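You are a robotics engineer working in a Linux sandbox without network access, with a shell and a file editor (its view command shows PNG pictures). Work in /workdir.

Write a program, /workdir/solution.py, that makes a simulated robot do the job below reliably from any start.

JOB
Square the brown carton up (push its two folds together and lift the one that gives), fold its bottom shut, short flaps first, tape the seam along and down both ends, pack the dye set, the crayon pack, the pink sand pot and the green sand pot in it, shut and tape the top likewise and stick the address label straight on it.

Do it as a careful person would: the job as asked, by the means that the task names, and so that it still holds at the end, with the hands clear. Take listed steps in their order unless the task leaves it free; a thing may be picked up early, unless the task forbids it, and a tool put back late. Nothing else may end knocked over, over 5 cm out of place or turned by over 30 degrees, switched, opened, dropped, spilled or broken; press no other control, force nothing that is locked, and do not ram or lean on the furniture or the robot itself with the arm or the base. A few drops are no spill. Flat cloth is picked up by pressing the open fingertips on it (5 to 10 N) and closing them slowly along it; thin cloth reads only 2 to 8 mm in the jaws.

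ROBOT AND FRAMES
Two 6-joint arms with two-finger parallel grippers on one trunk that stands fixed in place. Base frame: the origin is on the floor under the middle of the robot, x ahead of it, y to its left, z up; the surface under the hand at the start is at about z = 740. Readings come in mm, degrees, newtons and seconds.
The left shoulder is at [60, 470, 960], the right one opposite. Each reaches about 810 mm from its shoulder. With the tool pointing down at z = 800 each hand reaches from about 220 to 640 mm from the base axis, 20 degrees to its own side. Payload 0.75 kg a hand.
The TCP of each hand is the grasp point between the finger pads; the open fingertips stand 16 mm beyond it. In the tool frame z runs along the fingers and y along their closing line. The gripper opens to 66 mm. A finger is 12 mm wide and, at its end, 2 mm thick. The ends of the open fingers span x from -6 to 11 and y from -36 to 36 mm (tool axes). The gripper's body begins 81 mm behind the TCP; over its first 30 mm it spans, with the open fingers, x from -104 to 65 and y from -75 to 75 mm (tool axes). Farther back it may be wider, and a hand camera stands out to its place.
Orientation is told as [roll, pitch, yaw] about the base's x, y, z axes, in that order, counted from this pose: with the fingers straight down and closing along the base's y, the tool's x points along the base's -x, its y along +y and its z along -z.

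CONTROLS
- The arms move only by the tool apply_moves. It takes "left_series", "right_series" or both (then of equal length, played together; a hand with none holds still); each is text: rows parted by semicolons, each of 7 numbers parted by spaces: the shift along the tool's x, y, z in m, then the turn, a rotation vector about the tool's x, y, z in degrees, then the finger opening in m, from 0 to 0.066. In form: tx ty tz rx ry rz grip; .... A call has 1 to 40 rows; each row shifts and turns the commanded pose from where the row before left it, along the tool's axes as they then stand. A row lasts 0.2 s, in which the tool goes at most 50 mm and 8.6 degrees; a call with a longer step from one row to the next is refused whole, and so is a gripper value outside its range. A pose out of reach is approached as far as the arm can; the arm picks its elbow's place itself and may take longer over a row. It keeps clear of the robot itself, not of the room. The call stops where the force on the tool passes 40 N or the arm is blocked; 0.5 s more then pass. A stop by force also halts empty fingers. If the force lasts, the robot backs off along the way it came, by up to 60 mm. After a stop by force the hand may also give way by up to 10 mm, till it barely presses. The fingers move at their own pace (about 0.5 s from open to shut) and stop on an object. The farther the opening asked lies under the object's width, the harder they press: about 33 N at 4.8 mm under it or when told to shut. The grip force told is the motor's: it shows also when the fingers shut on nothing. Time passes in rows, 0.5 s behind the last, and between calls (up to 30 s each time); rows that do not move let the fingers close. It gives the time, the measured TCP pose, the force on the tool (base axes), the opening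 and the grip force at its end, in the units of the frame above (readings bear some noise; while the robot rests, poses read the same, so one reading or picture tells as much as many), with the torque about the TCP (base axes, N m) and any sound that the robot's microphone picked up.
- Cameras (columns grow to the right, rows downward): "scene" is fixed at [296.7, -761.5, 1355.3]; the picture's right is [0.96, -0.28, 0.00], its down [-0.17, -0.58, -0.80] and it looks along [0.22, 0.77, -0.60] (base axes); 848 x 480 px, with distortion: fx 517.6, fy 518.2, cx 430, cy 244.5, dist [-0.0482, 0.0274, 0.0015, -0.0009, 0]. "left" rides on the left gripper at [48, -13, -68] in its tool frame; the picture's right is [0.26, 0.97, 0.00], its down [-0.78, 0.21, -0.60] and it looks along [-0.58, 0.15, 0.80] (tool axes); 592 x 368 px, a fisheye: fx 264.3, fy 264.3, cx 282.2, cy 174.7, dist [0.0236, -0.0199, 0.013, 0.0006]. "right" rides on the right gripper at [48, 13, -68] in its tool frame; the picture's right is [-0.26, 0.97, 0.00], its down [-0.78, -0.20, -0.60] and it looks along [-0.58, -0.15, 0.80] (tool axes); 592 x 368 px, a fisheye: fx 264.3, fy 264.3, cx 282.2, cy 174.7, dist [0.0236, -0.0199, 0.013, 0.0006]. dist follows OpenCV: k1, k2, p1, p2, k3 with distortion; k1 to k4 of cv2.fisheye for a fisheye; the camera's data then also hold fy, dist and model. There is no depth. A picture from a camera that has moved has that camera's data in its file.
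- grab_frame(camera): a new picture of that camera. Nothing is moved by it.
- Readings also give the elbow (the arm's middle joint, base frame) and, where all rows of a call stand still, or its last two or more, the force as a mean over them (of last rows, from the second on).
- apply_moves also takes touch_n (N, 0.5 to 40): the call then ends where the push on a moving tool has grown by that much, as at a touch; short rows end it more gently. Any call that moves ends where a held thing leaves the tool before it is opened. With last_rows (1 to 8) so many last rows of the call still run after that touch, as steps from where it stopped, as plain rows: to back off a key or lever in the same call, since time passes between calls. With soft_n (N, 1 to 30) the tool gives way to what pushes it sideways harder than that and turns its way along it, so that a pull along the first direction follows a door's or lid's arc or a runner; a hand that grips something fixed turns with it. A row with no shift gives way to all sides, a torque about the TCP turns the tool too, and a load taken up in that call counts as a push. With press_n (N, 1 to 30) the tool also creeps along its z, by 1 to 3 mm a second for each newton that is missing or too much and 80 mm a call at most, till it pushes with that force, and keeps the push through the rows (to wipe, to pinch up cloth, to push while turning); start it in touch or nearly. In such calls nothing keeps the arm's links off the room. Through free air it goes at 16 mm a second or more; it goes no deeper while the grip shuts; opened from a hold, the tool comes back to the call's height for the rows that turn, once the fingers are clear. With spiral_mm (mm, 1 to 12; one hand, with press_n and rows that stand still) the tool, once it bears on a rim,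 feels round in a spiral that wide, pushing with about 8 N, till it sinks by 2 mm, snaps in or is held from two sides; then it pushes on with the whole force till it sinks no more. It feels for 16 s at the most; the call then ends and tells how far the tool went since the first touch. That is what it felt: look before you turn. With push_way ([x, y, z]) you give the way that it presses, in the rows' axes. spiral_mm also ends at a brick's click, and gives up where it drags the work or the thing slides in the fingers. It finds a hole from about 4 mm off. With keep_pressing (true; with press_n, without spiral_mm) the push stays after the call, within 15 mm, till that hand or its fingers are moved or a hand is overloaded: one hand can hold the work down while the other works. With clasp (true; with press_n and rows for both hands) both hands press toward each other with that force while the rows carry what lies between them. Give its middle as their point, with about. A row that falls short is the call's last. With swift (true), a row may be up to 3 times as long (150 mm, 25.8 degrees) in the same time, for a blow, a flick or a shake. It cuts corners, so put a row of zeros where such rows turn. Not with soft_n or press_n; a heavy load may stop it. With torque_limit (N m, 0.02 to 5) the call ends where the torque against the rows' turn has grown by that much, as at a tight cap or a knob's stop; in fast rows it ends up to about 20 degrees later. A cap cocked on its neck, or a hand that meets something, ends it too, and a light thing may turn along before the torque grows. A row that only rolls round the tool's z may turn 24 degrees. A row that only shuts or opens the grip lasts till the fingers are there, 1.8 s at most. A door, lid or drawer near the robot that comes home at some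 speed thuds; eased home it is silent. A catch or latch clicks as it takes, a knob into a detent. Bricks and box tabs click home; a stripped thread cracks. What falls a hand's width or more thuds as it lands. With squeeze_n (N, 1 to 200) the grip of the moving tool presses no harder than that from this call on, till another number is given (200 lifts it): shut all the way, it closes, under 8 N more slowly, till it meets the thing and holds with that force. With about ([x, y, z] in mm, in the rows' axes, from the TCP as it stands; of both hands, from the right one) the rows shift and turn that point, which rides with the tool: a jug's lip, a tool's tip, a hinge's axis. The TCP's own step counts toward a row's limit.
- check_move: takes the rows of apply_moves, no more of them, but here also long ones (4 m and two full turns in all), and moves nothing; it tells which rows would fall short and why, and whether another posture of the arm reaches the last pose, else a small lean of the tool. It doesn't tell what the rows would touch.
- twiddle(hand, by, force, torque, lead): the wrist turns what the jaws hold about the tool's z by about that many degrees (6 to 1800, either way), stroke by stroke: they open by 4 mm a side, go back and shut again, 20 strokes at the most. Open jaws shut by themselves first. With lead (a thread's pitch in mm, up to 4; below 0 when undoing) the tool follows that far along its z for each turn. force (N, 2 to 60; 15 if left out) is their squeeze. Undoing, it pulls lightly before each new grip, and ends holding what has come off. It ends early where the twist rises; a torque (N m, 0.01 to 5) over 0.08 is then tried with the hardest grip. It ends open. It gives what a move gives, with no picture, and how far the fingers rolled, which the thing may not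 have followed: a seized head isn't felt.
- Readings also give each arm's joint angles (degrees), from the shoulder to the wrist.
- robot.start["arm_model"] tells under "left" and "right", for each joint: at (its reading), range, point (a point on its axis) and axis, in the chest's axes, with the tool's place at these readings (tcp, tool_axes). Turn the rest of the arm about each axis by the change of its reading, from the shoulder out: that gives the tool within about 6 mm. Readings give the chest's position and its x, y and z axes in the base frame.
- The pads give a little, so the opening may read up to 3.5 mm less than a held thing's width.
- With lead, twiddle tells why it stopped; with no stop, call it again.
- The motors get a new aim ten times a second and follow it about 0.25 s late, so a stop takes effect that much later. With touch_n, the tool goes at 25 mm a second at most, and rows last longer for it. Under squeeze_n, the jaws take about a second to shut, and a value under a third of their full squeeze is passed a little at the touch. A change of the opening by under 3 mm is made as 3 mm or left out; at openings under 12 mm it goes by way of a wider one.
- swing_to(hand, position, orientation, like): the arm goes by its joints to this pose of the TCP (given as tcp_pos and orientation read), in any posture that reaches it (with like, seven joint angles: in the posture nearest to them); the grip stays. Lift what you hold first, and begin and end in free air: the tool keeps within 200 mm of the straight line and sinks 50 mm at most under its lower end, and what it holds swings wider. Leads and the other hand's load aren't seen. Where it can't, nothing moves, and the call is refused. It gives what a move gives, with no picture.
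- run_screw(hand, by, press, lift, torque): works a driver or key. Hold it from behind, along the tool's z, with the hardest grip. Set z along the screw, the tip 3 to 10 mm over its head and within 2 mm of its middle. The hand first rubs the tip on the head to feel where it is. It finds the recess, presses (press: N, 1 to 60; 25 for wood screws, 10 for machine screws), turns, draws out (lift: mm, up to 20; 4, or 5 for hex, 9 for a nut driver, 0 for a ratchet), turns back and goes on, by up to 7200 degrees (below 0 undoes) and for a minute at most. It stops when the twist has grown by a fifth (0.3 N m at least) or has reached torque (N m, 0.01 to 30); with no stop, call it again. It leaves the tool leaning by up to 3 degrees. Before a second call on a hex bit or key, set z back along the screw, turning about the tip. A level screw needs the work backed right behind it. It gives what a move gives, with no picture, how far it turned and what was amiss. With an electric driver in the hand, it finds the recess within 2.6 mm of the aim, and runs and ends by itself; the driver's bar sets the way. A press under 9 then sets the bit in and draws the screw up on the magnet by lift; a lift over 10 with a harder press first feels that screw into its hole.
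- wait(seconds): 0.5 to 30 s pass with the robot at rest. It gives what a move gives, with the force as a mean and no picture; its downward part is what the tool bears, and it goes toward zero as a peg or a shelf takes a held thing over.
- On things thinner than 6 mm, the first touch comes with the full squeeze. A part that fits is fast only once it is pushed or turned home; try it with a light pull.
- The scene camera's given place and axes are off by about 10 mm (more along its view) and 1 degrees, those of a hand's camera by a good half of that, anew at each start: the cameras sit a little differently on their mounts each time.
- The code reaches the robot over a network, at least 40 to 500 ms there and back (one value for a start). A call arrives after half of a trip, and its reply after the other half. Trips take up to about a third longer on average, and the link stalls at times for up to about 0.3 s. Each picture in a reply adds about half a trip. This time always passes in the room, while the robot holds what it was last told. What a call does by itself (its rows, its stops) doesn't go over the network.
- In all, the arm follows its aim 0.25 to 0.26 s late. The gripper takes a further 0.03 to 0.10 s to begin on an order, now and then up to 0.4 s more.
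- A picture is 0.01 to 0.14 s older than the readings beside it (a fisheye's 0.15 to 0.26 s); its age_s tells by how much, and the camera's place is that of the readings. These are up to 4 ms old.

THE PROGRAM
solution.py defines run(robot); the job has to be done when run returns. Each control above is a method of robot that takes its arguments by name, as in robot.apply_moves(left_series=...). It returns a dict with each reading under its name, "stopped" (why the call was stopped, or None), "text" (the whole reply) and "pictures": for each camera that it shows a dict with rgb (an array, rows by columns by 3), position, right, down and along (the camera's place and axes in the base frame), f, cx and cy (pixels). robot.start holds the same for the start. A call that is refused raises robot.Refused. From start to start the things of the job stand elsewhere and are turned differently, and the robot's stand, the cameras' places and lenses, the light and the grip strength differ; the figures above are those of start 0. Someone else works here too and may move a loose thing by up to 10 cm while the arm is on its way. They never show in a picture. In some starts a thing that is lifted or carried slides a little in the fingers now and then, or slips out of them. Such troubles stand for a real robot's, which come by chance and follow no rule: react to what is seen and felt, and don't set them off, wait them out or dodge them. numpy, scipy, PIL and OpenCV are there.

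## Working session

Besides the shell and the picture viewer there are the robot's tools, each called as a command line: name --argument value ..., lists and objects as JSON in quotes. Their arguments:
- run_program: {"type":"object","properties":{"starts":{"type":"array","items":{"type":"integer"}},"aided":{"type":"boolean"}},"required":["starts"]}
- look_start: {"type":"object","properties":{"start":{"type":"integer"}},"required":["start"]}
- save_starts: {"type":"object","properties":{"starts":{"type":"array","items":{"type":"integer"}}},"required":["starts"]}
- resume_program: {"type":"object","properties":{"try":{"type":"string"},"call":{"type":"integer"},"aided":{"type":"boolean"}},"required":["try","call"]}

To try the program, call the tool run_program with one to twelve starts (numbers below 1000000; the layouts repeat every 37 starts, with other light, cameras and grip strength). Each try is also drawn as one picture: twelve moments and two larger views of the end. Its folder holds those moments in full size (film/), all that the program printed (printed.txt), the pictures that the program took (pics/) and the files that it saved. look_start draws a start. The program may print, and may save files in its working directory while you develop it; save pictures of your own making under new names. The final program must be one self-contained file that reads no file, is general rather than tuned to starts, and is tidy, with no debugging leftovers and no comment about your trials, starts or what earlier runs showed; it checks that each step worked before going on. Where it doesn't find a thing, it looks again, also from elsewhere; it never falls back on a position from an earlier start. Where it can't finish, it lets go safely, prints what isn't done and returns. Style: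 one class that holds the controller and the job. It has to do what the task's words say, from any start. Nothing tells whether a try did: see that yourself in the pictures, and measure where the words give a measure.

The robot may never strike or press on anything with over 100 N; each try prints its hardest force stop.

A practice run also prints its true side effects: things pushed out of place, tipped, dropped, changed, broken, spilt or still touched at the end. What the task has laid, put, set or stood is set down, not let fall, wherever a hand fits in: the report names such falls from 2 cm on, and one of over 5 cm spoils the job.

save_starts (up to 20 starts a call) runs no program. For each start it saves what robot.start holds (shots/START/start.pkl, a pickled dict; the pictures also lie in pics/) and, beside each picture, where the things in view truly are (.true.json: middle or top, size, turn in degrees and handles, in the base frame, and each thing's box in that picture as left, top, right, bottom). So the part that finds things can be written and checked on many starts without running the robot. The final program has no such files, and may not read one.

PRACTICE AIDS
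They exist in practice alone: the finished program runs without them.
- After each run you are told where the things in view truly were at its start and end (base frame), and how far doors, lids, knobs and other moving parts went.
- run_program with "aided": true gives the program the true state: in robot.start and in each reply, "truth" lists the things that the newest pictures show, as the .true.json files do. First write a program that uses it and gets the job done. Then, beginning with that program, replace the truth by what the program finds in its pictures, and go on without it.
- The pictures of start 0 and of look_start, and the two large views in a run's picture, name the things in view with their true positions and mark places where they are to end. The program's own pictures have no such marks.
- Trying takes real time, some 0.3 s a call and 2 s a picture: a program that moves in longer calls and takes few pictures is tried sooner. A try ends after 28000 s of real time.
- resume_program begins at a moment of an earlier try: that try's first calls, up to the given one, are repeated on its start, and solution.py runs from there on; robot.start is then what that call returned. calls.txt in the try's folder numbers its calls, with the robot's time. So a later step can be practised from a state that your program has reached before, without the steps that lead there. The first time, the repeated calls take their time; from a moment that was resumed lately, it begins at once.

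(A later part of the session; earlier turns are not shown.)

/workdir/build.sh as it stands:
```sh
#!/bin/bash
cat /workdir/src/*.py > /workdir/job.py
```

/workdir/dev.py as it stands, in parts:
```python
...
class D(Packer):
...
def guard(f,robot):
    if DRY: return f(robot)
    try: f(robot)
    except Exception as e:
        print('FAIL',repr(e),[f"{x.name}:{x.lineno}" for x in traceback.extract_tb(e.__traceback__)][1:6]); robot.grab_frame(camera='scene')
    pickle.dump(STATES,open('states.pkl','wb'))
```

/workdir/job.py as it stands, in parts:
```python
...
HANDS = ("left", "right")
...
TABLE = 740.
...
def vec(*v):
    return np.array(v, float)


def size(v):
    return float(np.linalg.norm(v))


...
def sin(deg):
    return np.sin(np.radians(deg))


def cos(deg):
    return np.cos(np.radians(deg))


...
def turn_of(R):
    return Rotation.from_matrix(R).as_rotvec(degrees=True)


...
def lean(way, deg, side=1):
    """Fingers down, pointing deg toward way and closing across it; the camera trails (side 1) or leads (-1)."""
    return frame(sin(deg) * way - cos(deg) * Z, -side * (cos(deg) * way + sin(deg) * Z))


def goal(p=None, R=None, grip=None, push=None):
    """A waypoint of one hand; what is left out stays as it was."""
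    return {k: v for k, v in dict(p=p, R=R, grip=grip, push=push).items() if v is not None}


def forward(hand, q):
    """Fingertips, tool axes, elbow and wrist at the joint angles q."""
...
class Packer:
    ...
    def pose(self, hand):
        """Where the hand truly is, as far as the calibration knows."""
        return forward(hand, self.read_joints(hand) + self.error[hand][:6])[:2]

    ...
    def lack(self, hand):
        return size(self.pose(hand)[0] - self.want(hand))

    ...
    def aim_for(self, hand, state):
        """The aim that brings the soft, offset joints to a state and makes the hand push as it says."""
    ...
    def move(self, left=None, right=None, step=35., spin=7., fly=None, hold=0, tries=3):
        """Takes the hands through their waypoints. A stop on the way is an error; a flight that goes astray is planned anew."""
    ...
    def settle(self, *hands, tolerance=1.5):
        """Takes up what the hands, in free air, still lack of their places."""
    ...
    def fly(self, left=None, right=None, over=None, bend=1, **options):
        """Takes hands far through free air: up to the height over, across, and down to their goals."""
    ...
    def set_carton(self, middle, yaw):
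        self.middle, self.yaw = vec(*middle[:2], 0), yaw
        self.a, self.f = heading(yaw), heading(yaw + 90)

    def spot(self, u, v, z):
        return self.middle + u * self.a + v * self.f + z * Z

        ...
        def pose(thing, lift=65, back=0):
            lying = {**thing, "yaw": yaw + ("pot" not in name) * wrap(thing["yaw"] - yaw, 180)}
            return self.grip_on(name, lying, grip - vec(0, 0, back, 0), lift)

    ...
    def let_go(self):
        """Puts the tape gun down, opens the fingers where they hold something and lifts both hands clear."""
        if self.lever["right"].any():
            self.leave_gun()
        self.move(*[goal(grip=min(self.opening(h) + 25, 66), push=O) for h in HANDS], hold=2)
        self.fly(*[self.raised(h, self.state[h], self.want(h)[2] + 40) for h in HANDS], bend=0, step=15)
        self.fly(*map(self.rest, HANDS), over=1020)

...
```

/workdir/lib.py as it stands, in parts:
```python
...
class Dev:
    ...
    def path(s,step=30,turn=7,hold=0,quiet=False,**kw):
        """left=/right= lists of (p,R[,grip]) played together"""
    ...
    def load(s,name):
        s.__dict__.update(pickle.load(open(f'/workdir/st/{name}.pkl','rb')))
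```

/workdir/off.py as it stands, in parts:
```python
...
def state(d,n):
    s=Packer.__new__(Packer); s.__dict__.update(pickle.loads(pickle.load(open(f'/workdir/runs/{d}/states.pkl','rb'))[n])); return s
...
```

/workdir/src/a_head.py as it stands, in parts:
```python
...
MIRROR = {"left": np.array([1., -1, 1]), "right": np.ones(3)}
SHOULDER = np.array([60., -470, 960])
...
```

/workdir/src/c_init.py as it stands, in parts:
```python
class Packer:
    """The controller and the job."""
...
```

resume_program --try "092_start261" --call 116 --aided true

```text
start 261: the program ran to its end; ended at 570 s after 149 calls; force stops 0; side effects: none; picture: runs/095_start261/film.png
truly, at the start (base frame, mm): brown carton middle [455.0, -197.0, 742.0], turned -110.0 degrees; dye set middle [570.0, -16.0, 756.0], turned 3.0 degrees; brown carton inside top [415.0, -183.0, 818.0], turned -110.0 degrees; crayon pack middle [441.0, 72.0, 751.0], turned 169.0 degrees; sand pot middle [358.0, 229.0, 759.0], turned -61.0 degrees; sand pot middle [319.0, 110.0, 759.0], turned -34.0 degrees; address label middle [555.0, 90.0, 815.0], turned -90.0 degrees; brown carton back bottom flap middle [324.0, -309.0, 751.0], turned to 0.0 degrees (shut 90.0, open 0.0); brown carton front bottom flap middle [374.0, -168.0, 742.0], turned to 0.0 degrees (shut 90.0, open 0.0); brown carton left bottom flap middle [389.0, -136.0, 748.0], turned to 0.0 degrees (shut 90.0, open 0.0); brown carton back wall middle [405.0, -338.0, 751.0], turned to 178.0 degrees (shut 90.0, open 0.0); brown carton left wall middle [467.0, -164.0, 748.0], turned to 2.0 degrees (shut 90.0, open 0.0); brown carton right bottom flap middle [315.0, -344.0, 744.0], turned to -0.0 degrees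 (shut 90.0, open 0.0); brown carton right wall middle [393.0, -371.0, 744.0], turned to 2.0 degrees (shut 90.0, open 0.0); brown carton back top flap middle [486.0, -367.0, 751.0], turned to 0.0 degrees (shut 90.0, open 0.0); brown carton front top flap middle [536.0, -226.0, 742.0], turned to 0.0 degrees (shut 90.0, open 0.0)
truly, at the end (base frame, mm): brown carton middle [312.0, -58.0, 864.0], turned -79.0 degrees; dye set middle [626.0, 242.0, 756.0], turned 158.0 degrees; brown carton inside top [387.0, -43.0, 906.0], turned -79.0 degrees; crayon pack middle [485.0, 260.0, 751.0], turned 154.0 degrees; sand pot middle [546.0, 339.0, 759.0], turned 81.0 degrees; address label middle [555.0, 90.0, 815.0], turned -90.0 degrees; brown carton right bottom flap middle [399.0, -205.0, 946.0], turned to -0.0 degrees (shut 90.0, open 0.0); brown carton right wall middle [399.0, -205.0, 864.0], turned to 48.3 degrees (shut 90.0, open 0.0); brown carton back bottom flap middle [447.0, -132.0, 950.0], turned to -2.5 degrees (shut 90.0, open 0.0); brown carton back wall middle [445.0, -133.0, 864.0], turned to 131.7 degrees (shut 90.0, open 0.0); brown carton right top flap middle [400.0, -204.0, 782.0], turned to 0.9 degrees (shut 90.0, open 0.0); brown carton front bottom flap middle [312.0, -58.0, 950.0], turned to 0.4 degrees (shut 90.0, open 0.0); brown carton back top flap middle [445.0, -133.0, 778.0], turned to -0.0 degrees (shut 90.0, open 0.0); brown carton left bottom flap middle [358.0, 13.0, 946.0], turned to 1.5 degrees (shut 90.0, open 0.0); brown carton left wall middle [358.0, 14.0, 864.0], turned to 48.3 degrees (shut 90.0, open 0.0); red tape gun middle [444.0, -596.0, 769.0], turned 10.0 degrees
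truly, parts that move: brown carton back bottom flap turns from 90 (shut) to 0 (open) degrees: 0 at the start, -12.2 to 0.2 on the way, -2.5 at the end; brown carton front bottom flap turns from 90 (shut) to 0 (open) degrees: 0 at the start, 0 to 0.6 on the way, 0.4 at the end; brown carton left bottom flap turns from 90 (shut) to 0 (open) degrees: 0 at the start, 0 to 2.2 on the way, 1.5 at the end; brown carton back wall turns from 90 (shut) to 0 (open) degrees: 178 at the start, 71 to 178.1 on the way, 131.7 at the end; brown carton left wall turns from 90 (shut) to 0 (open) degrees: 2 at the start, 1.9 to 109 on the way, 48.3 at the end; brown carton right bottom flap turns from 90 (shut) to 0 (open) degrees: -0 at the start, -0.1 to -0 on the way, -0 at the end; brown carton right wall turns from 90 (shut) to 0 (open) degrees: 2 at the start, 1.9 to 109 on the way, 48.3 at the end; brown carton back top flap turns from 90 (shut) to 0 (open) degrees: 0 at the start, -0.6 to 0.2 on the way, -0 at the end
```

```bash
cd /workdir; grep -E "square_up|TROUBLE|FAIL" runs/095_start261/log.txt | cut -c1-170; export OMP_NUM_THREADS=1; DRY=1 JIT=1 timeout 500 python3 plan.py 9 15 16 17 19 20 22 2>&1 | cut -c1-260; ls lay | tr '\n' ' '
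```

```text
[121|276] square_up:812 l 390,11,880 e -0,1,0 g66 F3 r 390,-370,880 e -0,0,0 g66 F3  
[122|280] square_up:812 l 427,15,794 e -0,2,-1 g66 F2 r 462,-377,794 e -2,1,-1 g66 F2  
[123|281] square_up:814 l 428,12,756 e 0,1,-0 g66 F7 r 465,-375,759 e 2,0,1 g66 F5  
[124|284] square_up:816 l 430,11,746 e 2,1,5 g66 F11 r 465,-375,748 e 2,-0,6 g66 F17  
[125|286] square_up:825 l 428,11,746 e -0,4,-1 g66 F23 r 459,-359,749 e -3,6,1 g66 F22   | 443,-172,746 y-84 t0 
[126|288] square_up:831 r 460,-358,765 e -3,1,-7 g66 F3 stopped in row 6 (right hand): the arm was blocked (hand on something outside); the commanded pose is now the meas
TROUBLE 126 stopped in row 6 (right hand): the arm was blocked (hand on something outside); the commanded pose i ['open_up:1640', 'square_up:831']
TROUBLE 141 the carton isn't where and as it should be ['find_carton:110', 'find_carton:761']
[147|324] square_up:812 l 395,7,883 e -1,-2,3 g66 F4 r 396,-371,879 e 1,0,-1 g66 F3  
[148|328] square_up:812 l 428,18,796 e -1,0,1 g66 F3 r 458,-374,794 e -0,-1,-1 g66 F1  
[149|330] square_up:814 l 430,15,756 e 1,-0,0 g66 F6 r 459,-372,759 e 1,-0,1 g66 F6  
[150|332] square_up:816 l 431,13,747 e 2,-2,6 g66 F20 r 460,-371,748 e 2,-1,6 g66 F18  
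[151|334] square_up:825 l 428,12,747 e -1,0,0 g66 F15 r 455,-358,749 e -2,3,1 g66 F21   | 448,-170,747 y-86 t0 
[152|336] square_up:831 r 456,-357,763 e -1,-2,-8 g66 F3 stopped in row 6 (right hand): the arm was blocked (hand on something outside); the commanded pose is now the mea
TROUBLE 152 stopped in row 6 (right hand): the arm was blocked (hand on something outside); the commanded pose i ['open_up:1640', 'square_up:831']
TROUBLE 167 the carton isn't where and as it should be ['find_carton:110', 'find_carton:761']
[173|372] square_up:812 l 392,12,882 e -1,-1,2 g66 F3 r 394,-367,880 e 1,-0,-0 g66 F4  
[174|376] square_up:812 l 437,22,795 e -0,0,0 g66 F2 r 459,-371,794 e -0,-1,-1 g66 F2  
[175|378] square_up:814 l 438,18,757 e 0,-1,1 g66 F7 r 460,-368,756 e 1,-0,-2 g66 F4  
[176|380] square_up:816 l 441,16,747 e 3,-2,6 g66 F13 r 461,-368,748 e 2,-1,6 g66 F19  
[177|382] square_up:825 l 439,17,748 e 1,1,1 g66 F19 r 456,-353,749 e -3,5,1 g66 F21   | 446,-166,746 y-86 t0 
[178|384] square_up:831 r 457,-353,764 e -2,-1,-8 g66 F2 stopped in row 6 (right hand): the arm was blocked (hand on something outside); the commanded pose is now the mea
TROUBLE 178 stopped in row 6 (right hand): the arm was blocked (hand on something outside); the commanded pose i ['open_up:1640', 'square_up:831']
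TROUBLE 193 the carton isn't where and as it should be ['find_carton:110', 'find_carton:761']
[208|438] square_up:812 l 389,9,881 e -1,-1,1 g66 F4 r 391,-371,880 e 1,-1,0 g66 F4  
[209|442] square_up:812 l 423,20,795 e 1,0,0 g66 F2 r 466,-370,795 e -1,-0,0 g66 F2  
[210|444] square_up:814 l 424,17,756 e 2,-0,-0 g66 F6 r 467,-368,759 e 0,0,1 g66 F5  
[211|446] square_up:816 l 426,16,746 e 3,-1,5 g66 F15 r 467,-368,748 e 1,-1,6 g66 F18  
[212|449] square_up:825 l 423,14,746 e -0,1,0 g66 F22 r 461,-354,749 e -4,4,1 g66 F23   | 443,-168,747 y-83 t0 
[213|450] square_up:831 r 462,-354,755 e -2,-2,-17 g66 F4 stopped in row 4 (right hand): the arm was blocked (hand on something outside); the commanded pose is now the me
TROUBLE 213 stopped in row 4 (right hand): the arm was blocked (hand on something outside); the commanded pose i ['open_up:1640', 'square_up:831']
TROUBLE 228 the carton isn't where and as it should be ['find_carton:110', 'find_carton:761']
[234|486] square_up:812 l 394,15,882 e -1,-1,2 g66 F4 r 395,-364,880 e 1,-0,-0 g66 F4  
[235|489] square_up:812 l 432,22,795 e 1,-0,0 g66 F3 r 452,-369,795 e -0,-0,0 g66 F3  
[236|491] square_up:814 l 433,20,756 e 2,0,0 g66 F8 r 453,-367,758 e 1,0,0 g66 F4  
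[237|493] square_up:816 l 436,17,747 e 4,-2,6 g66 F12 r 454,-367,748 e 2,-1,6 g66 F20  
[238|496] square_up:825 l 435,20,746 e 3,3,-0 g66 F20 r 447,-350,749 e -4,7,1 g66 F24   | 436,-162,747 y-86 t1 
[239|498] square_up:831 r 448,-347,775 e -3,4,2 g66 F22   | 436,-161,760 y-86 t1 lw12
[240|501] square_up:833 l 433,18,747 e 1,2,-0 g66 F7 r 448,-333,817 e -2,1,0 g66 F10   | 434,-156,781 y-86 t1 lw29
[241|503] square_up:834 l 434,18,747 e 2,2,-0 g66 F6 r 449,-302,857 e 1,-1,1 g66 F6   | 432,-140,802 y-86 t1 lw50
[242|506] square_up:836 l 436,6,772 e 4,-4,14 g66 F17   | 428,-148,817 y-88 t7 lw59
[243|510] square_up:837 l 433,10,773 e 1,-9,16 g66 F5 r 441,-185,893 e -2,6,2 g66 F7   | 421,-86,832 y-90 t8 lw109
[244|520] square_up:838   | 421,-85,834 y-89 t8 lw109
[245|524] square_up:839 r 453,-364,816 e 1,-0,0 g66 F4   | 421,-162,798 y-87 t7 lw39
[246|527] square_up:840 l 430,62,948 e 0,-0,2 g66 F3 r 453,-384,967 e -0,-0,1 g66 F4   | 421,-154,792 y-87 t0 lw41
15 PLACE [ 457.  -108.5  -90. ] -> [440. -40. -90.] STATION [380. -10.   0.] 30 -30 parks 4 24s GUN LOW 10@tape_half; GUN LOW 20@tape_half; GUN LOW 5@dab; GUN LOW 5@tape_half; HN 0@sweep; right SINGULAR@put_gun; right SINGULAR@take_gun
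16 PLACE [ 384. -190.  -93.] -> [380. -80. -83.] STATION [370. -20.   0.] 30 -30 parks 2 22s GUN LOW 10@tape_half; GUN LOW 20@tape_half; GUN LOW 5@dab; GUN LOW 5@tape_half; HN 0@sweep; right DECK@stand_up
17 PLACE [ 384.5 -217.5  -82. ] -> [ 440. -140.  -90.] STATION [380. -10.   0.] 30 -30 parks 5 28s GUN LOW 10@tape_half; GUN LOW 15@put_gun; GUN LOW 20@put_gun; GUN LOW 20@tape_half; GUN LOW 5@dab; GUN LOW 5@tape_half; HN 0@sweep
19 PLACE [ 448. -282. -106.] -> [ 440. -180.  -90.] STATION [380. -10.   0.] 30 -30 parks 5 26s GUN LOW 10@tape_half; GUN LOW 15@put_gun; GUN LOW 20@put_gun; GUN LOW 20@tape_half; GUN LOW 5@dab; GUN LOW 5@tape_half; HN 0@sweep
20 PLACE [ 474. -176.  -95.] -> [ 440. -120.  -90.] STATION [380. -10.   0.] 30 -30 parks 3 25s GUN LOW 10@tape_half; GUN LOW 20@tape_half; GUN LOW 5@dab; GUN LOW 5@tape_half; HN 0@sweep; left LIMIT@stick_label; left SINGULAR@stick_label
22 PLACE [ 436. -236.  -67.] -> [ 420. -140.  -90.] STATION [380. -10.   0.] 30 -30 parks 3 25s GUN LOW 10@tape_half; GUN LOW 20@tape_half; GUN LOW 5@dab; GUN LOW 5@tape_half; HN 0@sweep; left LIMIT@slide
0.pkl 1.pkl 10.pkl 11.pkl 12.pkl 13.pkl 14.pkl 15.pkl 16.pkl 17.pkl 18.pkl 19.pkl 2.pkl 20.pkl 21.pkl 22.pkl 23.pkl 24.pkl 25.pkl 26.pkl 27.pkl 28.pkl 29.pkl 3.pkl 30.pkl 31.pkl 32.pkl 33.pkl 34.pkl 35.pkl 36.pkl 4.pkl 5.pkl 6.pkl 7.pkl 8.pkl 9.pkl 
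```

```bash
cd /workdir; cat runs/094_start260/log.txt | cut -c1-330; sed -n 97,150p runs/094_start260/calls.txt | cut -c1-60 | tr '\n' ';'; grep -n "STIFFNESS" src/*.py | head -3; grep -h "blocked" runs/09[0-5]*/log.txt runs/08*/log.txt | cut -c1-140 | awk '{print $2}' | sort | uniq -c
```

```text
[98|193] <lambda>:3 l 392,70,882 e 2,0,2 g66 F5 r 390,-309,880 e 0,1,-0 g66 F4  
[99|196] <lambda>:3 l 440,73,801 e 0,1,1 g66 F2 r 432,-328,801 e 0,-0,1 g66 F3  
VAR 30 42 10 z 746 746 gapL -6.3 10:w2.0 t3.0(-9/8) 13:w2.0 t4.0(-11/13) 16:w2.1 t4.0(-16/16) 19:w11.5 t0.0(-17/16)
[123|232] trial:14 l 440,62,747 e 2,3,1 g66 F5 r 428,-306,773 e -4,3,3 g66 F2 stopped in row 2 (right hand): the arm was blocked (hand on something outside); the commanded pose is now the measured one  | 434,-126,759 y-92 t4 
VAR (16, 42) ERR stopped in row 2 (right hand): the arm was blocked (hand on something outside); the commanded pose is now the measured one
[143|267] trial:14 l 444,63,746 e 4,4,1 g66 F6 r 424,-306,773 e -3,2,3 g66 F2 stopped in row 2 (right hand): the arm was blocked (hand on something outside); the commanded pose is now the measured one  | 432,-127,759 y-93 t3 lw5
VAR (23, 42) ERR stopped in row 2 (right hand): the arm was blocked (hand on something outside); the commanded pose is now the measured one
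VAR 37 42 10 z 746 746 gapL -7.9 10:w2.0 t4.0(-8/8) 13:w2.0 t4.0(-9/13) 16:w2.0 t4.0(-13/14) 19:w2.1 t4.0(-16/17) 22:w11.7 t0.0(-19/19)
VAR 42 42 10 z 746 746 gapL -8.6 10:w2.0 t4.0(-6/8) 13:w2.0 t4.0(-10/11) 16:w2.0 t4.0(-10/14) 19:w11.9 t0.0(-14/16)
VAR 47 42 10 z 746 745 gapL -7.2 10:w2.0 t4.0(-8/8) 13:w2.0 t4.0(-11/11) 16:w2.0 t4.0(-13/14) 19:w2.0 t4.0(-17/17) 22:w11.9 t0.0(-19/19)
97 191.9 s grab_frame;98 193.1 s apply_moves;99 196.2 s apply_moves;100 197.2 s apply_moves;101 198.6 s apply_moves;102 200.5 s apply_moves;103 202.3 s apply_moves;104 204.5 s apply_moves;105 205.7 s apply_moves;106 206.9 s apply_moves;107 208.3 s apply_moves;108 209.6 s apply_moves;109 211.0 s apply_moves;110 212.9 s apply_moves;111 215.1 s apply_moves;112 216.3 s apply_moves;113 217.8 s apply_moves;114 219.6 s apply_moves;115 221.4 s apply_moves;116 223.6 s apply_moves;117 224.9 s apply_moves;118 226.1 s apply_moves;119 227.3 s apply_moves;120 228.6 s apply_moves;121 229.8 s apply_moves;122 231.0 s apply_moves;123 232.2 s apply_moves;124 233.7 s apply_moves;125 235.2 s apply_moves;126 237.5 s apply_moves;127 238.5 s swing_to;128 239.5 s swing_to;129 243.7 s apply_moves;130 244.8 s apply_moves;131 249.5 s apply_moves;132 250.8 s apply_moves;133 252.2 s apply_moves;134 254.1 s apply_moves;135 255.9 s apply_moves;136 258.2 s apply_moves;137 259.4 s apply_moves;138 260.7 s apply_moves;139 261.9 s apply_moves;140 263.1 s apply_moves;141 264.4 s apply_moves;142 265.6 s apply_moves;143 266.9 s apply_moves;144 268.4 s apply_moves;145 269.8 s apply_moves;146 272.1 s apply_moves;147 273.1 s swing_to;148 274.1 s swing_to;149 278.3 s apply_moves;150 279.4 s apply_moves;src/a_head.py:21:STIFFNESS = np.array([72., 300, 260, 70, 90, 9])           # of the joints, N m / rad
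src/d_arm.py:137:            q = q + np.degrees(torque / 1000 / STIFFNESS)
      1 (16,
      1 (23,
      1 126
      1 132
      1 152
      1 175
      1 178
      1 213
      1 514
      1 dab:1118
      2 square_up:816
      4 square_up:831
      2 trial:14
```

```bash
cd /workdir; export OMP_NUM_THREADS=1; cat > t6.py <<'E'
from dev import *
import glob
for run,ns in (('095_start261',(125,151,177,212,238,239)),('092_start261',(121,122,143,144))):
    S=pickle.load(open(f'runs/{run}/states.pkl','rb'))
    for n in ns:
        s=pickle.loads(S[n]); r=s['reply']
        print(run,n,*[(h,np.round(s['aim'][h][0]-r[h+'_tcp_pos'],1),round(size(s['aim'][h][0]-r[h+'_tcp_pos']),1),round(size(turn_of(s['aim'][h][1].T@forward(h,np.delete(vec(*r[h+'_joint angles']),2))[1])),1)) for h in HANDS])
S=pickle.load(open(f'runs/093_start261/states.pkl','rb'))
for n in sorted(S):
    s=pickle.loads(S[n]); r=s['reply']; h='right'
    if size(s['state'][h]['push'])>18: print(n,np.round(s['state'][h]['push']),round(size(s['aim'][h][0]-r[h+'_tcp_pos']),1),round(size(turn_of(s['aim'][h][1].T@forward(h,np.delete(vec(*r[h+'_joint angles']),2))[1])),1),r['stopped'])
S=pickle.load(open(f'runs/094_start260/states.pkl','rb'))
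for n in sorted(S):
    s=pickle.loads(S[n]); r=s['reply']; h='right'
    if size(s['state'][h]['push'])>18: print(n,np.round(s['state'][h]['push']),round(size(s['aim'][h][0]-r[h+'_tcp_pos']),1),round(size(turn_of(s['aim'][h][1].T@forward(h,np.delete(vec(*r[h+'_joint angles']),2))[1])),1),r['stopped'])
E
python3 t6.py
```

```text
095_start261 125 ('left', array([-27.7, -43.5,  24.8]), 57.2, 5.5) ('right', array([-12.8,  52.1,  11.6]), 54.9, 6.6)
095_start261 151 ('left', array([-27.4, -39.6,  23.3]), 53.5, 6.3) ('right', array([-13.5,  53.5,  11.7]), 56.4, 7.5)
095_start261 177 ('left', array([-31.4, -43.7,  23.9]), 58.9, 5.5) ('right', array([-13.1,  52.3,  11.8]), 55.2, 7.3)
095_start261 212 ('left', array([-24.3, -38.3,  24.1]), 51.4, 5.6) ('right', array([-13.8,  56.4,  11.7]), 59.2, 7.7)
095_start261 238 ('left', array([-32.2, -44.4,  24.3]), 60.0, 4.6) ('right', array([-11.6,  47.9,  11.9]), 50.7, 6.0)
095_start261 239 ('left', array([-32.3, -44.5,  24.2]), 60.1, 4.5) ('right', array([-14.5,  51.9,  12.6]), 55.3, 6.5)
092_start261 121 ('left', array([-21. , -37.1,  22. ]), 47.9, 5.6) ('right', array([-9.9, 44.9, 11.3]), 47.3, 6.2)
092_start261 122 ('left', array([-21.3, -37.4,  21.9]), 48.3, 5.5) ('right', array([-12.8,  49.9,  13.4]), 53.2, 6.9)
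092_start261 143 ('left', array([-20.4, -36.1,  21.7]), 46.8, 5.1) ('right', array([-11. ,  46.2,  11.6]), 48.9, 6.2)
092_start261 144 ('left', array([-20.8, -36. ,  21.1]), 46.6, 5.2) ('right', array([-13.3,  51.1,  14.2]), 54.6, 6.8)
127 [-2. 19.  0.] 51.5 6.5 None
128 [-3. 22.  0.] 57.6 7.4 None
162 [-1. 19.  0.] 46.4 5.6 None
163 [-2. 22.  0.] 52.2 6.5 None
184 [-1. 19.  0.] 40.7 5.8 None
185 [-1. 22.  0.] 46.7 6.6 None
186 [-1. 25.  0.] 51.3 7.2 None
198 [-1. 19.  0.] 37.6 5.0 None
108 [ 0. 19.  0.] 40.0 5.6 None
120 [ 0. 19.  0.] 42.3 5.6 None
121 [ 0. 22.  0.] 48.8 6.4 None
122 [ 0. 25.  0.] 55.2 7.3 None
123 [ 0. 28.  0.] 61.1 8.1 stopped in row 2 (right hand): the arm was blocked (hand on something outside); the commanded pose is now the measured one
140 [ 1. 19.  0.] 42.1 5.4 None
141 [ 1. 22.  0.] 48.5 6.2 None
142 [ 1. 25.  0.] 54.6 7.2 None
143 [ 1. 28.  0.] 59.9 8.0 stopped in row 2 (right hand): the arm was blocked (hand on something outside); the commanded pose is now the measured one
160 [ 1. 19.  0.] 38.7 5.1 None
161 [ 1. 22.  0.] 43.3 5.7 None
173 [ 1. 19.  0.] 38.3 4.7 None
185 [ 1. 19.  0.] 38.7 4.7 None
186 [ 1. 22.  0.] 42.6 5.4 None
```

```bash
cd /workdir; export OMP_NUM_THREADS=1; cp src_092/* src/; bash build.sh; cmp job.py final_091_plus_order.py
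cat > xsq.py <<'E'
import sys; sys.path.insert(0,'/workdir')
from dev import *
def trial(s,ll,rl=42,down=10,up=12):
    t=s.T['brown carton']; s.set_carton(vec(*t['centre'])+s.gauge0,t['yaw'])
    a, near, far = s.a, s.spot(-110, 0, TABLE), s.spot(260, 0, TABLE); s.verbose=0
    if s.T['brown carton left wall']['now']>2.15:
        s.go('right',goal(far+14*a+50*Z),goal(s.spot(60,0,TABLE+50)),goal(s.spot(60,0,TABLE+16)),goal(push=-10*Z),hold=8); s.go('right',goal(s.spot(60,0,TABLE+50),push=O),goal(far+14*a+50*Z))
    s.move(goal(near - 14 * a + 40 * Z, lean(a, ll), 66), goal(far + 14 * a + 40 * Z, lean(-a, rl), 66))
    s.move(goal(near - 9 * a + 16 * Z), goal(far + 11 * a + 18 * Z), step=12); s.settle(*HANDS, tolerance=2.5)
    s.move(goal(near - 8 * a + Z), goal(far + 10 * a + 2 * Z), step=4)
    near[2],far[2]=(s.pose(h)[0][2] for h in HANDS); s.state["right"]["way"] = np.zeros(6)
    s.move([goal(near - 4 * a, push=-down * Z), goal(push=6 * a - down * Z)],[goal(far, push=-2 * Z), goal(push=-12 * a - 2 * Z)], step=4)
    s.go('right',goal(far + 150 * ((cos(up) - 1) * a + sin(up) * Z) - 3 * a - 7 * Z,push=-12*a),step=4)
    out=['w0 %.1f'%s.T['brown carton left wall']['now']]
    for F in range(14,27,2):
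        s.move(goal(push=min(F-6,15)*a-down*Z),goal(push=-F*a),hold=1)
        t=s.T['brown carton']; w=s.T['brown carton left wall']['now']; lag=size(s.aim['right'][0]-s.reply['right_tcp_pos'])
        out.append('%d:%s[%.0f]'%(F,'w%.0f'%w if w>2.4 else '',lag))
        if w>9 or s.lack('right')>22 or lag>53: break
    print('VAR',ll,rl,down,up,'z %.0f %.0f'%(near[2],s.pose('left')[0][2]),'gapL %.1f'%((s.pose('left')[0]-vec(*t['centre'])-s.gauge0)@a+110),*out)
    s.move(goal(push=2*a-down*Z),goal(push=-6*a)); s.go('right',goal(far+2*Z,push=-4*a),step=5)
    s.move([goal(near-12*a+3*Z,push=O),goal(near-14*a+40*Z)],[goal(far+14*a+3*Z,push=O),goal(far+14*a+40*Z)],step=10)
def go(robot,st,V):
    s=D(robot,st); s.gauge0=vec(0,-3,0)
    s.set_carton(vec(*s.T['brown carton']['centre']),s.T['brown carton']['yaw']); a=s.a
    s.fly(goal(s.spot(-125,0,800),lean(a,30),66),goal(s.spot(275,0,800),lean(-a,42),66),over=880)
    for v in V:
        try: trial(s,*v)
        except RuntimeError as e: print('VAR',v,'ERR',e); s.let_go(); s.fly(goal(s.spot(-125,0,800),lean(a,30),66),goal(s.spot(275,0,800),lean(-a,42),66),over=880)
E
cat > solution.py <<'E'
import sys; sys.path.insert(0,'/workdir')
from xsq import *
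def run(robot): guard(lambda r: go(r,('092_start261',116),[(42,),(30,),(36,),(48,),(42,),(30,),(36,),(48,),(42,36),(42,42,6)]),robot)
E
grep -n "CARTON lying" runs/092_start261/log.txt | head -3
```

```text
86:   CARTON lying guess [ 451.7 -205.5 -110. ] seen [ 454.7 -202.5 -109.     4. ] err [-0.3 -5.5  1. ] share 0.88 430,-268,746 y-110 t0 
94:   CARTON lying guess [ 430.9 -105.6  -83. ] seen [ 455.4 -113.6  -93.     3. ] err [ 0.4 -5.6  0. ] share 0.88 451,-183,746 y-93 t0 
102:   CARTON lying guess [ 430.9 -105.6  -83. ] seen [ 439.9 -106.6  -85.     3. ] err [ 3.9 -5.6 -2. ] share 0.88 445,-176,746 y-83 t0 
```

resume_program --try "092_start261" --call 116 --aided true

```text
start 261: the program ran to its end; ended at 531 s after 130 calls; force stops 5, the hardest at 43 N; side effects: none; picture: runs/096_start261/film.png
truly, at the start (base frame, mm): brown carton middle [455.0, -197.0, 742.0], turned -110.0 degrees; dye set middle [570.0, -16.0, 756.0], turned 3.0 degrees; brown carton inside top [415.0, -183.0, 818.0], turned -110.0 degrees; crayon pack middle [441.0, 72.0, 751.0], turned 169.0 degrees; sand pot middle [358.0, 229.0, 759.0], turned -61.0 degrees; sand pot middle [319.0, 110.0, 759.0], turned -34.0 degrees; address label middle [555.0, 90.0, 815.0], turned -90.0 degrees; brown carton back bottom flap middle [324.0, -309.0, 751.0], turned to 0.0 degrees (shut 90.0, open 0.0); brown carton front bottom flap middle [374.0, -168.0, 742.0], turned to 0.0 degrees (shut 90.0, open 0.0); brown carton left bottom flap middle [389.0, -136.0, 748.0], turned to 0.0 degrees (shut 90.0, open 0.0); brown carton back wall middle [405.0, -338.0, 751.0], turned to 178.0 degrees (shut 90.0, open 0.0); brown carton left wall middle [467.0, -164.0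, 748.0], turned to 2.0 degrees (shut 90.0, open 0.0); brown carton right bottom flap middle [315.0, -344.0, 744.0], turned to -0.0 degrees (shut 90.0, open 0.0); brown carton right wall middle [393.0, -371.0, 744.0], turned to 2.0 degrees (shut 90.0, open 0.0); brown carton back top flap middle [486.0, -367.0, 751.0], turned to 0.0 degrees (shut 90.0, open 0.0); brown carton front top flap middle [536.0, -226.0, 742.0], turned to 0.0 degrees (shut 90.0, open 0.0)
truly, at the end (base frame, mm): brown carton middle [411.0, -63.0, 742.0], turned -97.0 degrees; dye set middle [626.0, 242.0, 756.0], turned 158.0 degrees; brown carton inside top [370.0, -58.0, 819.0], turned -97.0 degrees; crayon pack middle [485.0, 260.0, 751.0], turned 154.0 degrees; sand pot middle [366.0, 337.0, 759.0], turned 86.0 degrees; sand pot middle [546.0, 339.0, 759.0], turned 81.0 degrees; address label middle [555.0, 90.0, 815.0], turned -90.0 degrees; brown carton left wall middle [416.0, -28.0, 748.0], turned to 2.0 degrees (shut 90.0, open 0.0); brown carton right wall middle [389.0, -247.0, 744.0], turned to 2.0 degrees (shut 90.0, open 0.0); brown carton left bottom flap middle [334.0, -18.0, 748.0], turned to 0.1 degrees (shut 90.0, open 0.0); brown carton right top flap middle [470.0, -257.0, 744.0], turned to -0.2 degrees (shut 90.0, open 0.0); brown carton left top flap middle [497.0, -39.0, 748.0], turned to 0.5 degrees (shut 90.0, open 0.0); brown carton back wall middle [393.0, -212.0, 751.0], turned to 178.0 degrees (shut 90.0, open 0.0); brown carton right bottom flap middle [307.0, -237.0, 744.0], turned to -0.0 degrees (shut 90.0, open 0.0); label feeder middle [581.0, 90.0, 777.0], turned -90.0 degrees; brown carton back top flap middle [479.0, -223.0, 751.0], turned to 0.3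 degrees (shut 90.0, open 0.0)
truly, parts that move: brown carton back bottom flap turns from 90 (shut) to 0 (open) degrees: 0 at the start, 0 to 0.3 on the way, 0.3 at the end; brown carton front bottom flap turns from 90 (shut) to 0 (open) degrees: 0 at the start, 0 to 0.1 on the way, 0.1 at the end; brown carton left bottom flap turns from 90 (shut) to 0 (open) degrees: 0 at the start, 0 to 0.1 on the way, 0.1 at the end; brown carton back wall turns from 90 (shut) to 0 (open) degrees: 178 at the start, 168.4 to 178 on the way, 178 at the end; brown carton left wall turns from 90 (shut) to 0 (open) degrees: 2 at the start, 2 to 11.6 on the way, 2 at the end; brown carton right bottom flap turns from 90 (shut) to 0 (open) degrees: -0 at the start, -0.1 to 0.1 on the way, -0 at the end; brown carton right wall turns from 90 (shut) to 0 (open) degrees: 2 at the start, 2 to 11.6 on the way, 2 at the end; brown carton back top flap turns from 90 (shut) to 0 (open) degrees: 0 at the start, 0 to 0.3 on the way, 0.3 at the end
```

```bash
cd /workdir; cut -c1-250 runs/096_start261/log.txt
```

```text
[117|271] <lambda>:3 l 389,10,881 e -1,0,1 g66 F4 r 390,-369,879 e -0,0,-1 g66 F4  
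[118|274] <lambda>:3 l 421,24,799 e 0,1,-1 g66 F3 r 467,-374,798 e -3,0,-2 g66 F3  
VAR 42 42 10 12 z 748 748 gapL 0.3 w0 2.0 14:[41] 16:[45] 18:[50] 20:[55]
VAR 30 42 10 12 z 747 747 gapL -0.9 w0 2.0 14:[38] 16:[43] 18:[48] 20:[53]
VAR 36 42 10 12 z 755 758 gapL 52.3 w0 2.0 14:[34] 16:[38] 18:[11]
[159|349] trial:10 l 433,38,767 e 7,-2,26 g66 F2 r 407,-348,751 e 1,-1,9 g66 F3 stopped in row 4 (left hand): the force on the tool passed its limit at 40 N (the readings are from after the stop); the commanded  | 416,-150,746 y-93 t0 
VAR (48,) ERR stopped in row 4 (left hand): the force on the tool passed its limit at 40 N (the readings are from after the stop); the commanded pose is now the measured one
[173|379] trial:10 l 434,35,761 e 8,-5,20 g66 F5 r 408,-349,748 e 2,-1,6 g66 F5 stopped in row 5 (left hand): the force on the tool passed its limit at 40 N (the readings are from after the stop); the commanded 
VAR (42,) ERR stopped in row 5 (left hand): the force on the tool passed its limit at 40 N (the readings are from after the stop); the commanded pose is now the measured one
VAR 30 42 10 12 z 747 748 gapL -0.4 w0 2.0 14:[31] 16:[34] 18:[38] 20:[41] 22:[45] 24:w12[47]
VAR 36 42 10 12 z 753 753 gapL 4.7 w0 6.1 14:w10[27]
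[210|451] trial:10 l 433,51,769 e 7,-0,28 g64 F10 r 378,-335,752 e -0,-1,10 g66 F3 stopped in row 3 (left hand): the force on the tool passed its limit at 43 N (the readings are from after the stop); the commanded  | 402,-138,746 y-97 t0 
VAR (48,) ERR stopped in row 3 (left hand): the force on the tool passed its limit at 43 N (the readings are from after the stop); the commanded pose is now the measured one
[224|481] trial:10 l 431,48,761 e 5,-3,20 g66 F5 r 379,-335,746 e 1,-1,4 g66 F7 stopped in row 5 (left hand): the force on the tool passed its limit at 40 N (the readings are from after the stop); the commanded 
VAR (42, 36) ERR stopped in row 5 (left hand): the force on the tool passed its limit at 40 N (the readings are from after the stop); the commanded pose is now the measured one
[238|511] trial:10 l 431,48,761 e 6,-3,20 g66 F5 r 380,-335,747 e 1,-1,5 g66 F5 stopped in row 5 (left hand): the force on the tool passed its limit at 40 N (the readings are from after the stop); the commanded 
VAR (42, 42, 6) ERR stopped in row 5 (left hand): the force on the tool passed its limit at 40 N (the readings are from after the stop); the commanded pose is now the measured one
```

```bash
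cd /workdir; export OMP_NUM_THREADS=1; cat src/c_init.py; sed -n 1,60p src/a_head.py; cat > t6.py <<'E'
from dev import *
for run,ns in (('096_start261',range(117,200)),):
    S=pickle.load(open(f'runs/{run}/states.pkl','rb'))
    for n in ns:
        s=pickle.loads(S[n]); r=s['reply']
        if size(s['state']['right']['push'])<19: continue
        P=Packer.__new__(Packer); P.__dict__.update(s); st=s['state']['right']
        give=size(P.aim_for('right',{**st,'push':-s['a']})[0]-P.aim_for('right',{**st,'push':O})[0])
        print(n,'F %.0f give %.2f'%(size(st['push']),give),'L %.0f'%((st['p']-MIRROR['right']*SHOULDER)@s['f']),*[(h,round(size(s['aim'][h][0]-r[h+'_tcp_pos']),1),round(size(r[h+'_wrist_force']))) for h in HANDS])
E
python3 t6.py
```

```text
class Packer:
    """The controller and the job."""

    def __init__(self, robot):
        self.robot, self.reply, self.heard = robot, robot.start, ""
        self.error = {h: np.zeros(12) for h in HANDS}          # joint offsets, then the camera's shift and turn
        self.trim = {h: np.zeros(6) for h in HANDS}
        self.lever = {h: O for h in HANDS}                     # where a push acts, in the tool's axes
        self.state = {h: dict(grip=66.) for h in HANDS}
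        self.slant, self.trouble = 2, ""                       # of the carton's walls; what last went wrong
        self.aim, self.unsure, self.things, self.grey, self.gun_home = {}, set(), {}, {}, None
        self.trail, self.creased = [], False                   # the held tape gun's way out; whether the back flap is folded
        for h in HANDS:
            self.resync(h)
"""Makes up the carton, packs it, tapes it shut and labels it.

Lengths are in mm, angles in degrees, forces in N. A hand's pose is the place p of its fingertips and its axes R.
The carton's axes are a (along its seam, away from the left arm) and f (out of its back wall).
"""
from itertools import product

import cv2
import numpy as np
from scipy import sparse
from scipy.spatial.transform import Rotation

X, Y, Z = np.eye(3)
O = np.zeros(3)
HANDS = ("left", "right")
OTHER = dict(zip(HANDS, HANDS[::-1]))
MIRROR = {"left": np.array([1., -1, 1]), "right": np.ones(3)}
SHOULDER = np.array([60., -470, 960])
TIP = 16                                                   # from the TCP to the fingertips
LIMITS = np.array([[-175, -104, 2, -175, -105, -175], [175, 70, 178, 175, 126, 175.]])
STIFFNESS = np.array([72., 300, 260, 70, 90, 9])           # of the joints, N m / rad
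FRICTION = np.array([.12, .1, .45, .17, .23, .22])         # how far each joint trails its aim, the shoulder by its load
SAG = np.array([0, .145, .08, .28, .21, 0])                # how far each joint gives under the arm's weight, by its load
BENT = 30                                                  # the elbow's angle near full stretch

TABLE = 740.
LONG, WIDE = 113.5, 78.5                                   # from the carton's middle to the outside of its walls
FLAP = 74
CLASPED = 850                                              # the height at which the hands take the carton to turn it over
SEAM = -82                                                 # the bearing of the seam that suits the hands
RIM = {"bottom": 913.75, "top": 839.5, "open": 913.}       # height of the side that is up, once shut; of the open top flaps
GOODS = {"pink sand pot": (50, 50, 38), "green sand pot": (50, 50, 38), "dye set": (100, 50, 32), "crayon pack": (92, 52, 22)}
STOWED = {                                                 # u, v and height in the carton; the hand's lean along f, and its shift
    "dye set": (-18, 12, 11, 1, 26, 28), "crayon pack": (45, 15, 18, 1, 26, 28),
    "pink sand pot": (-9, 41, 38, 1, 12, 0), "green sand pot": (-9, -17, 38, -1, 12, 0)}
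SIZES = {**GOODS, "flat carton": (374, 244, 13), "tape gun": (307, 125, 58), "label": (76, 114, 75)}
CELL = 5                                                   # of the grid on which things are searched for
COLOURS = {                                                # ranges of hue, saturation and brightness, the table's being 1
    "pink": [(-42, -12, .18, 1, .55, 9)], "green": [(100, 145, .11, 1, .4, 9)], "purple": [(245, 290, .16, 1, .3, 9)],
    "orange": [(13, 28.5, .25, 1, .6, 9), (13, 35, .56, 1, 1.25, 9)], "brown": [(24, 44, .28, .85, .3, 1.45)],
    "red or orange": [(-8, 14, .3, 1, .35, 9), (0, 35, .53, 1, .3, 9)], "tape": [(10, 40, .42, 1, .12, 1.8)],
    "white": [(0, 360, 0, .14, 1.28, 9)], "grey": [(0, 360, 0, .055, .72, 1.22)], "dark": [(0, 360, 0, 1, 0, .5)]}
127 F 20 give 2.77 L 418 ('left', 42.4, 14) ('right', 55.1, 19)
139 F 20 give 2.78 L 418 ('left', 49.6, 21) ('right', 53.4, 20)
190 F 20 give 1.99 L 339 ('left', 49.6, 16) ('right', 41.2, 20)
191 F 22 give 1.99 L 339 ('left', 52.7, 15) ('right', 44.9, 23)
192 F 24 give 1.99 L 339 ('left', 52.4, 15) ('right', 47.0, 23)
```

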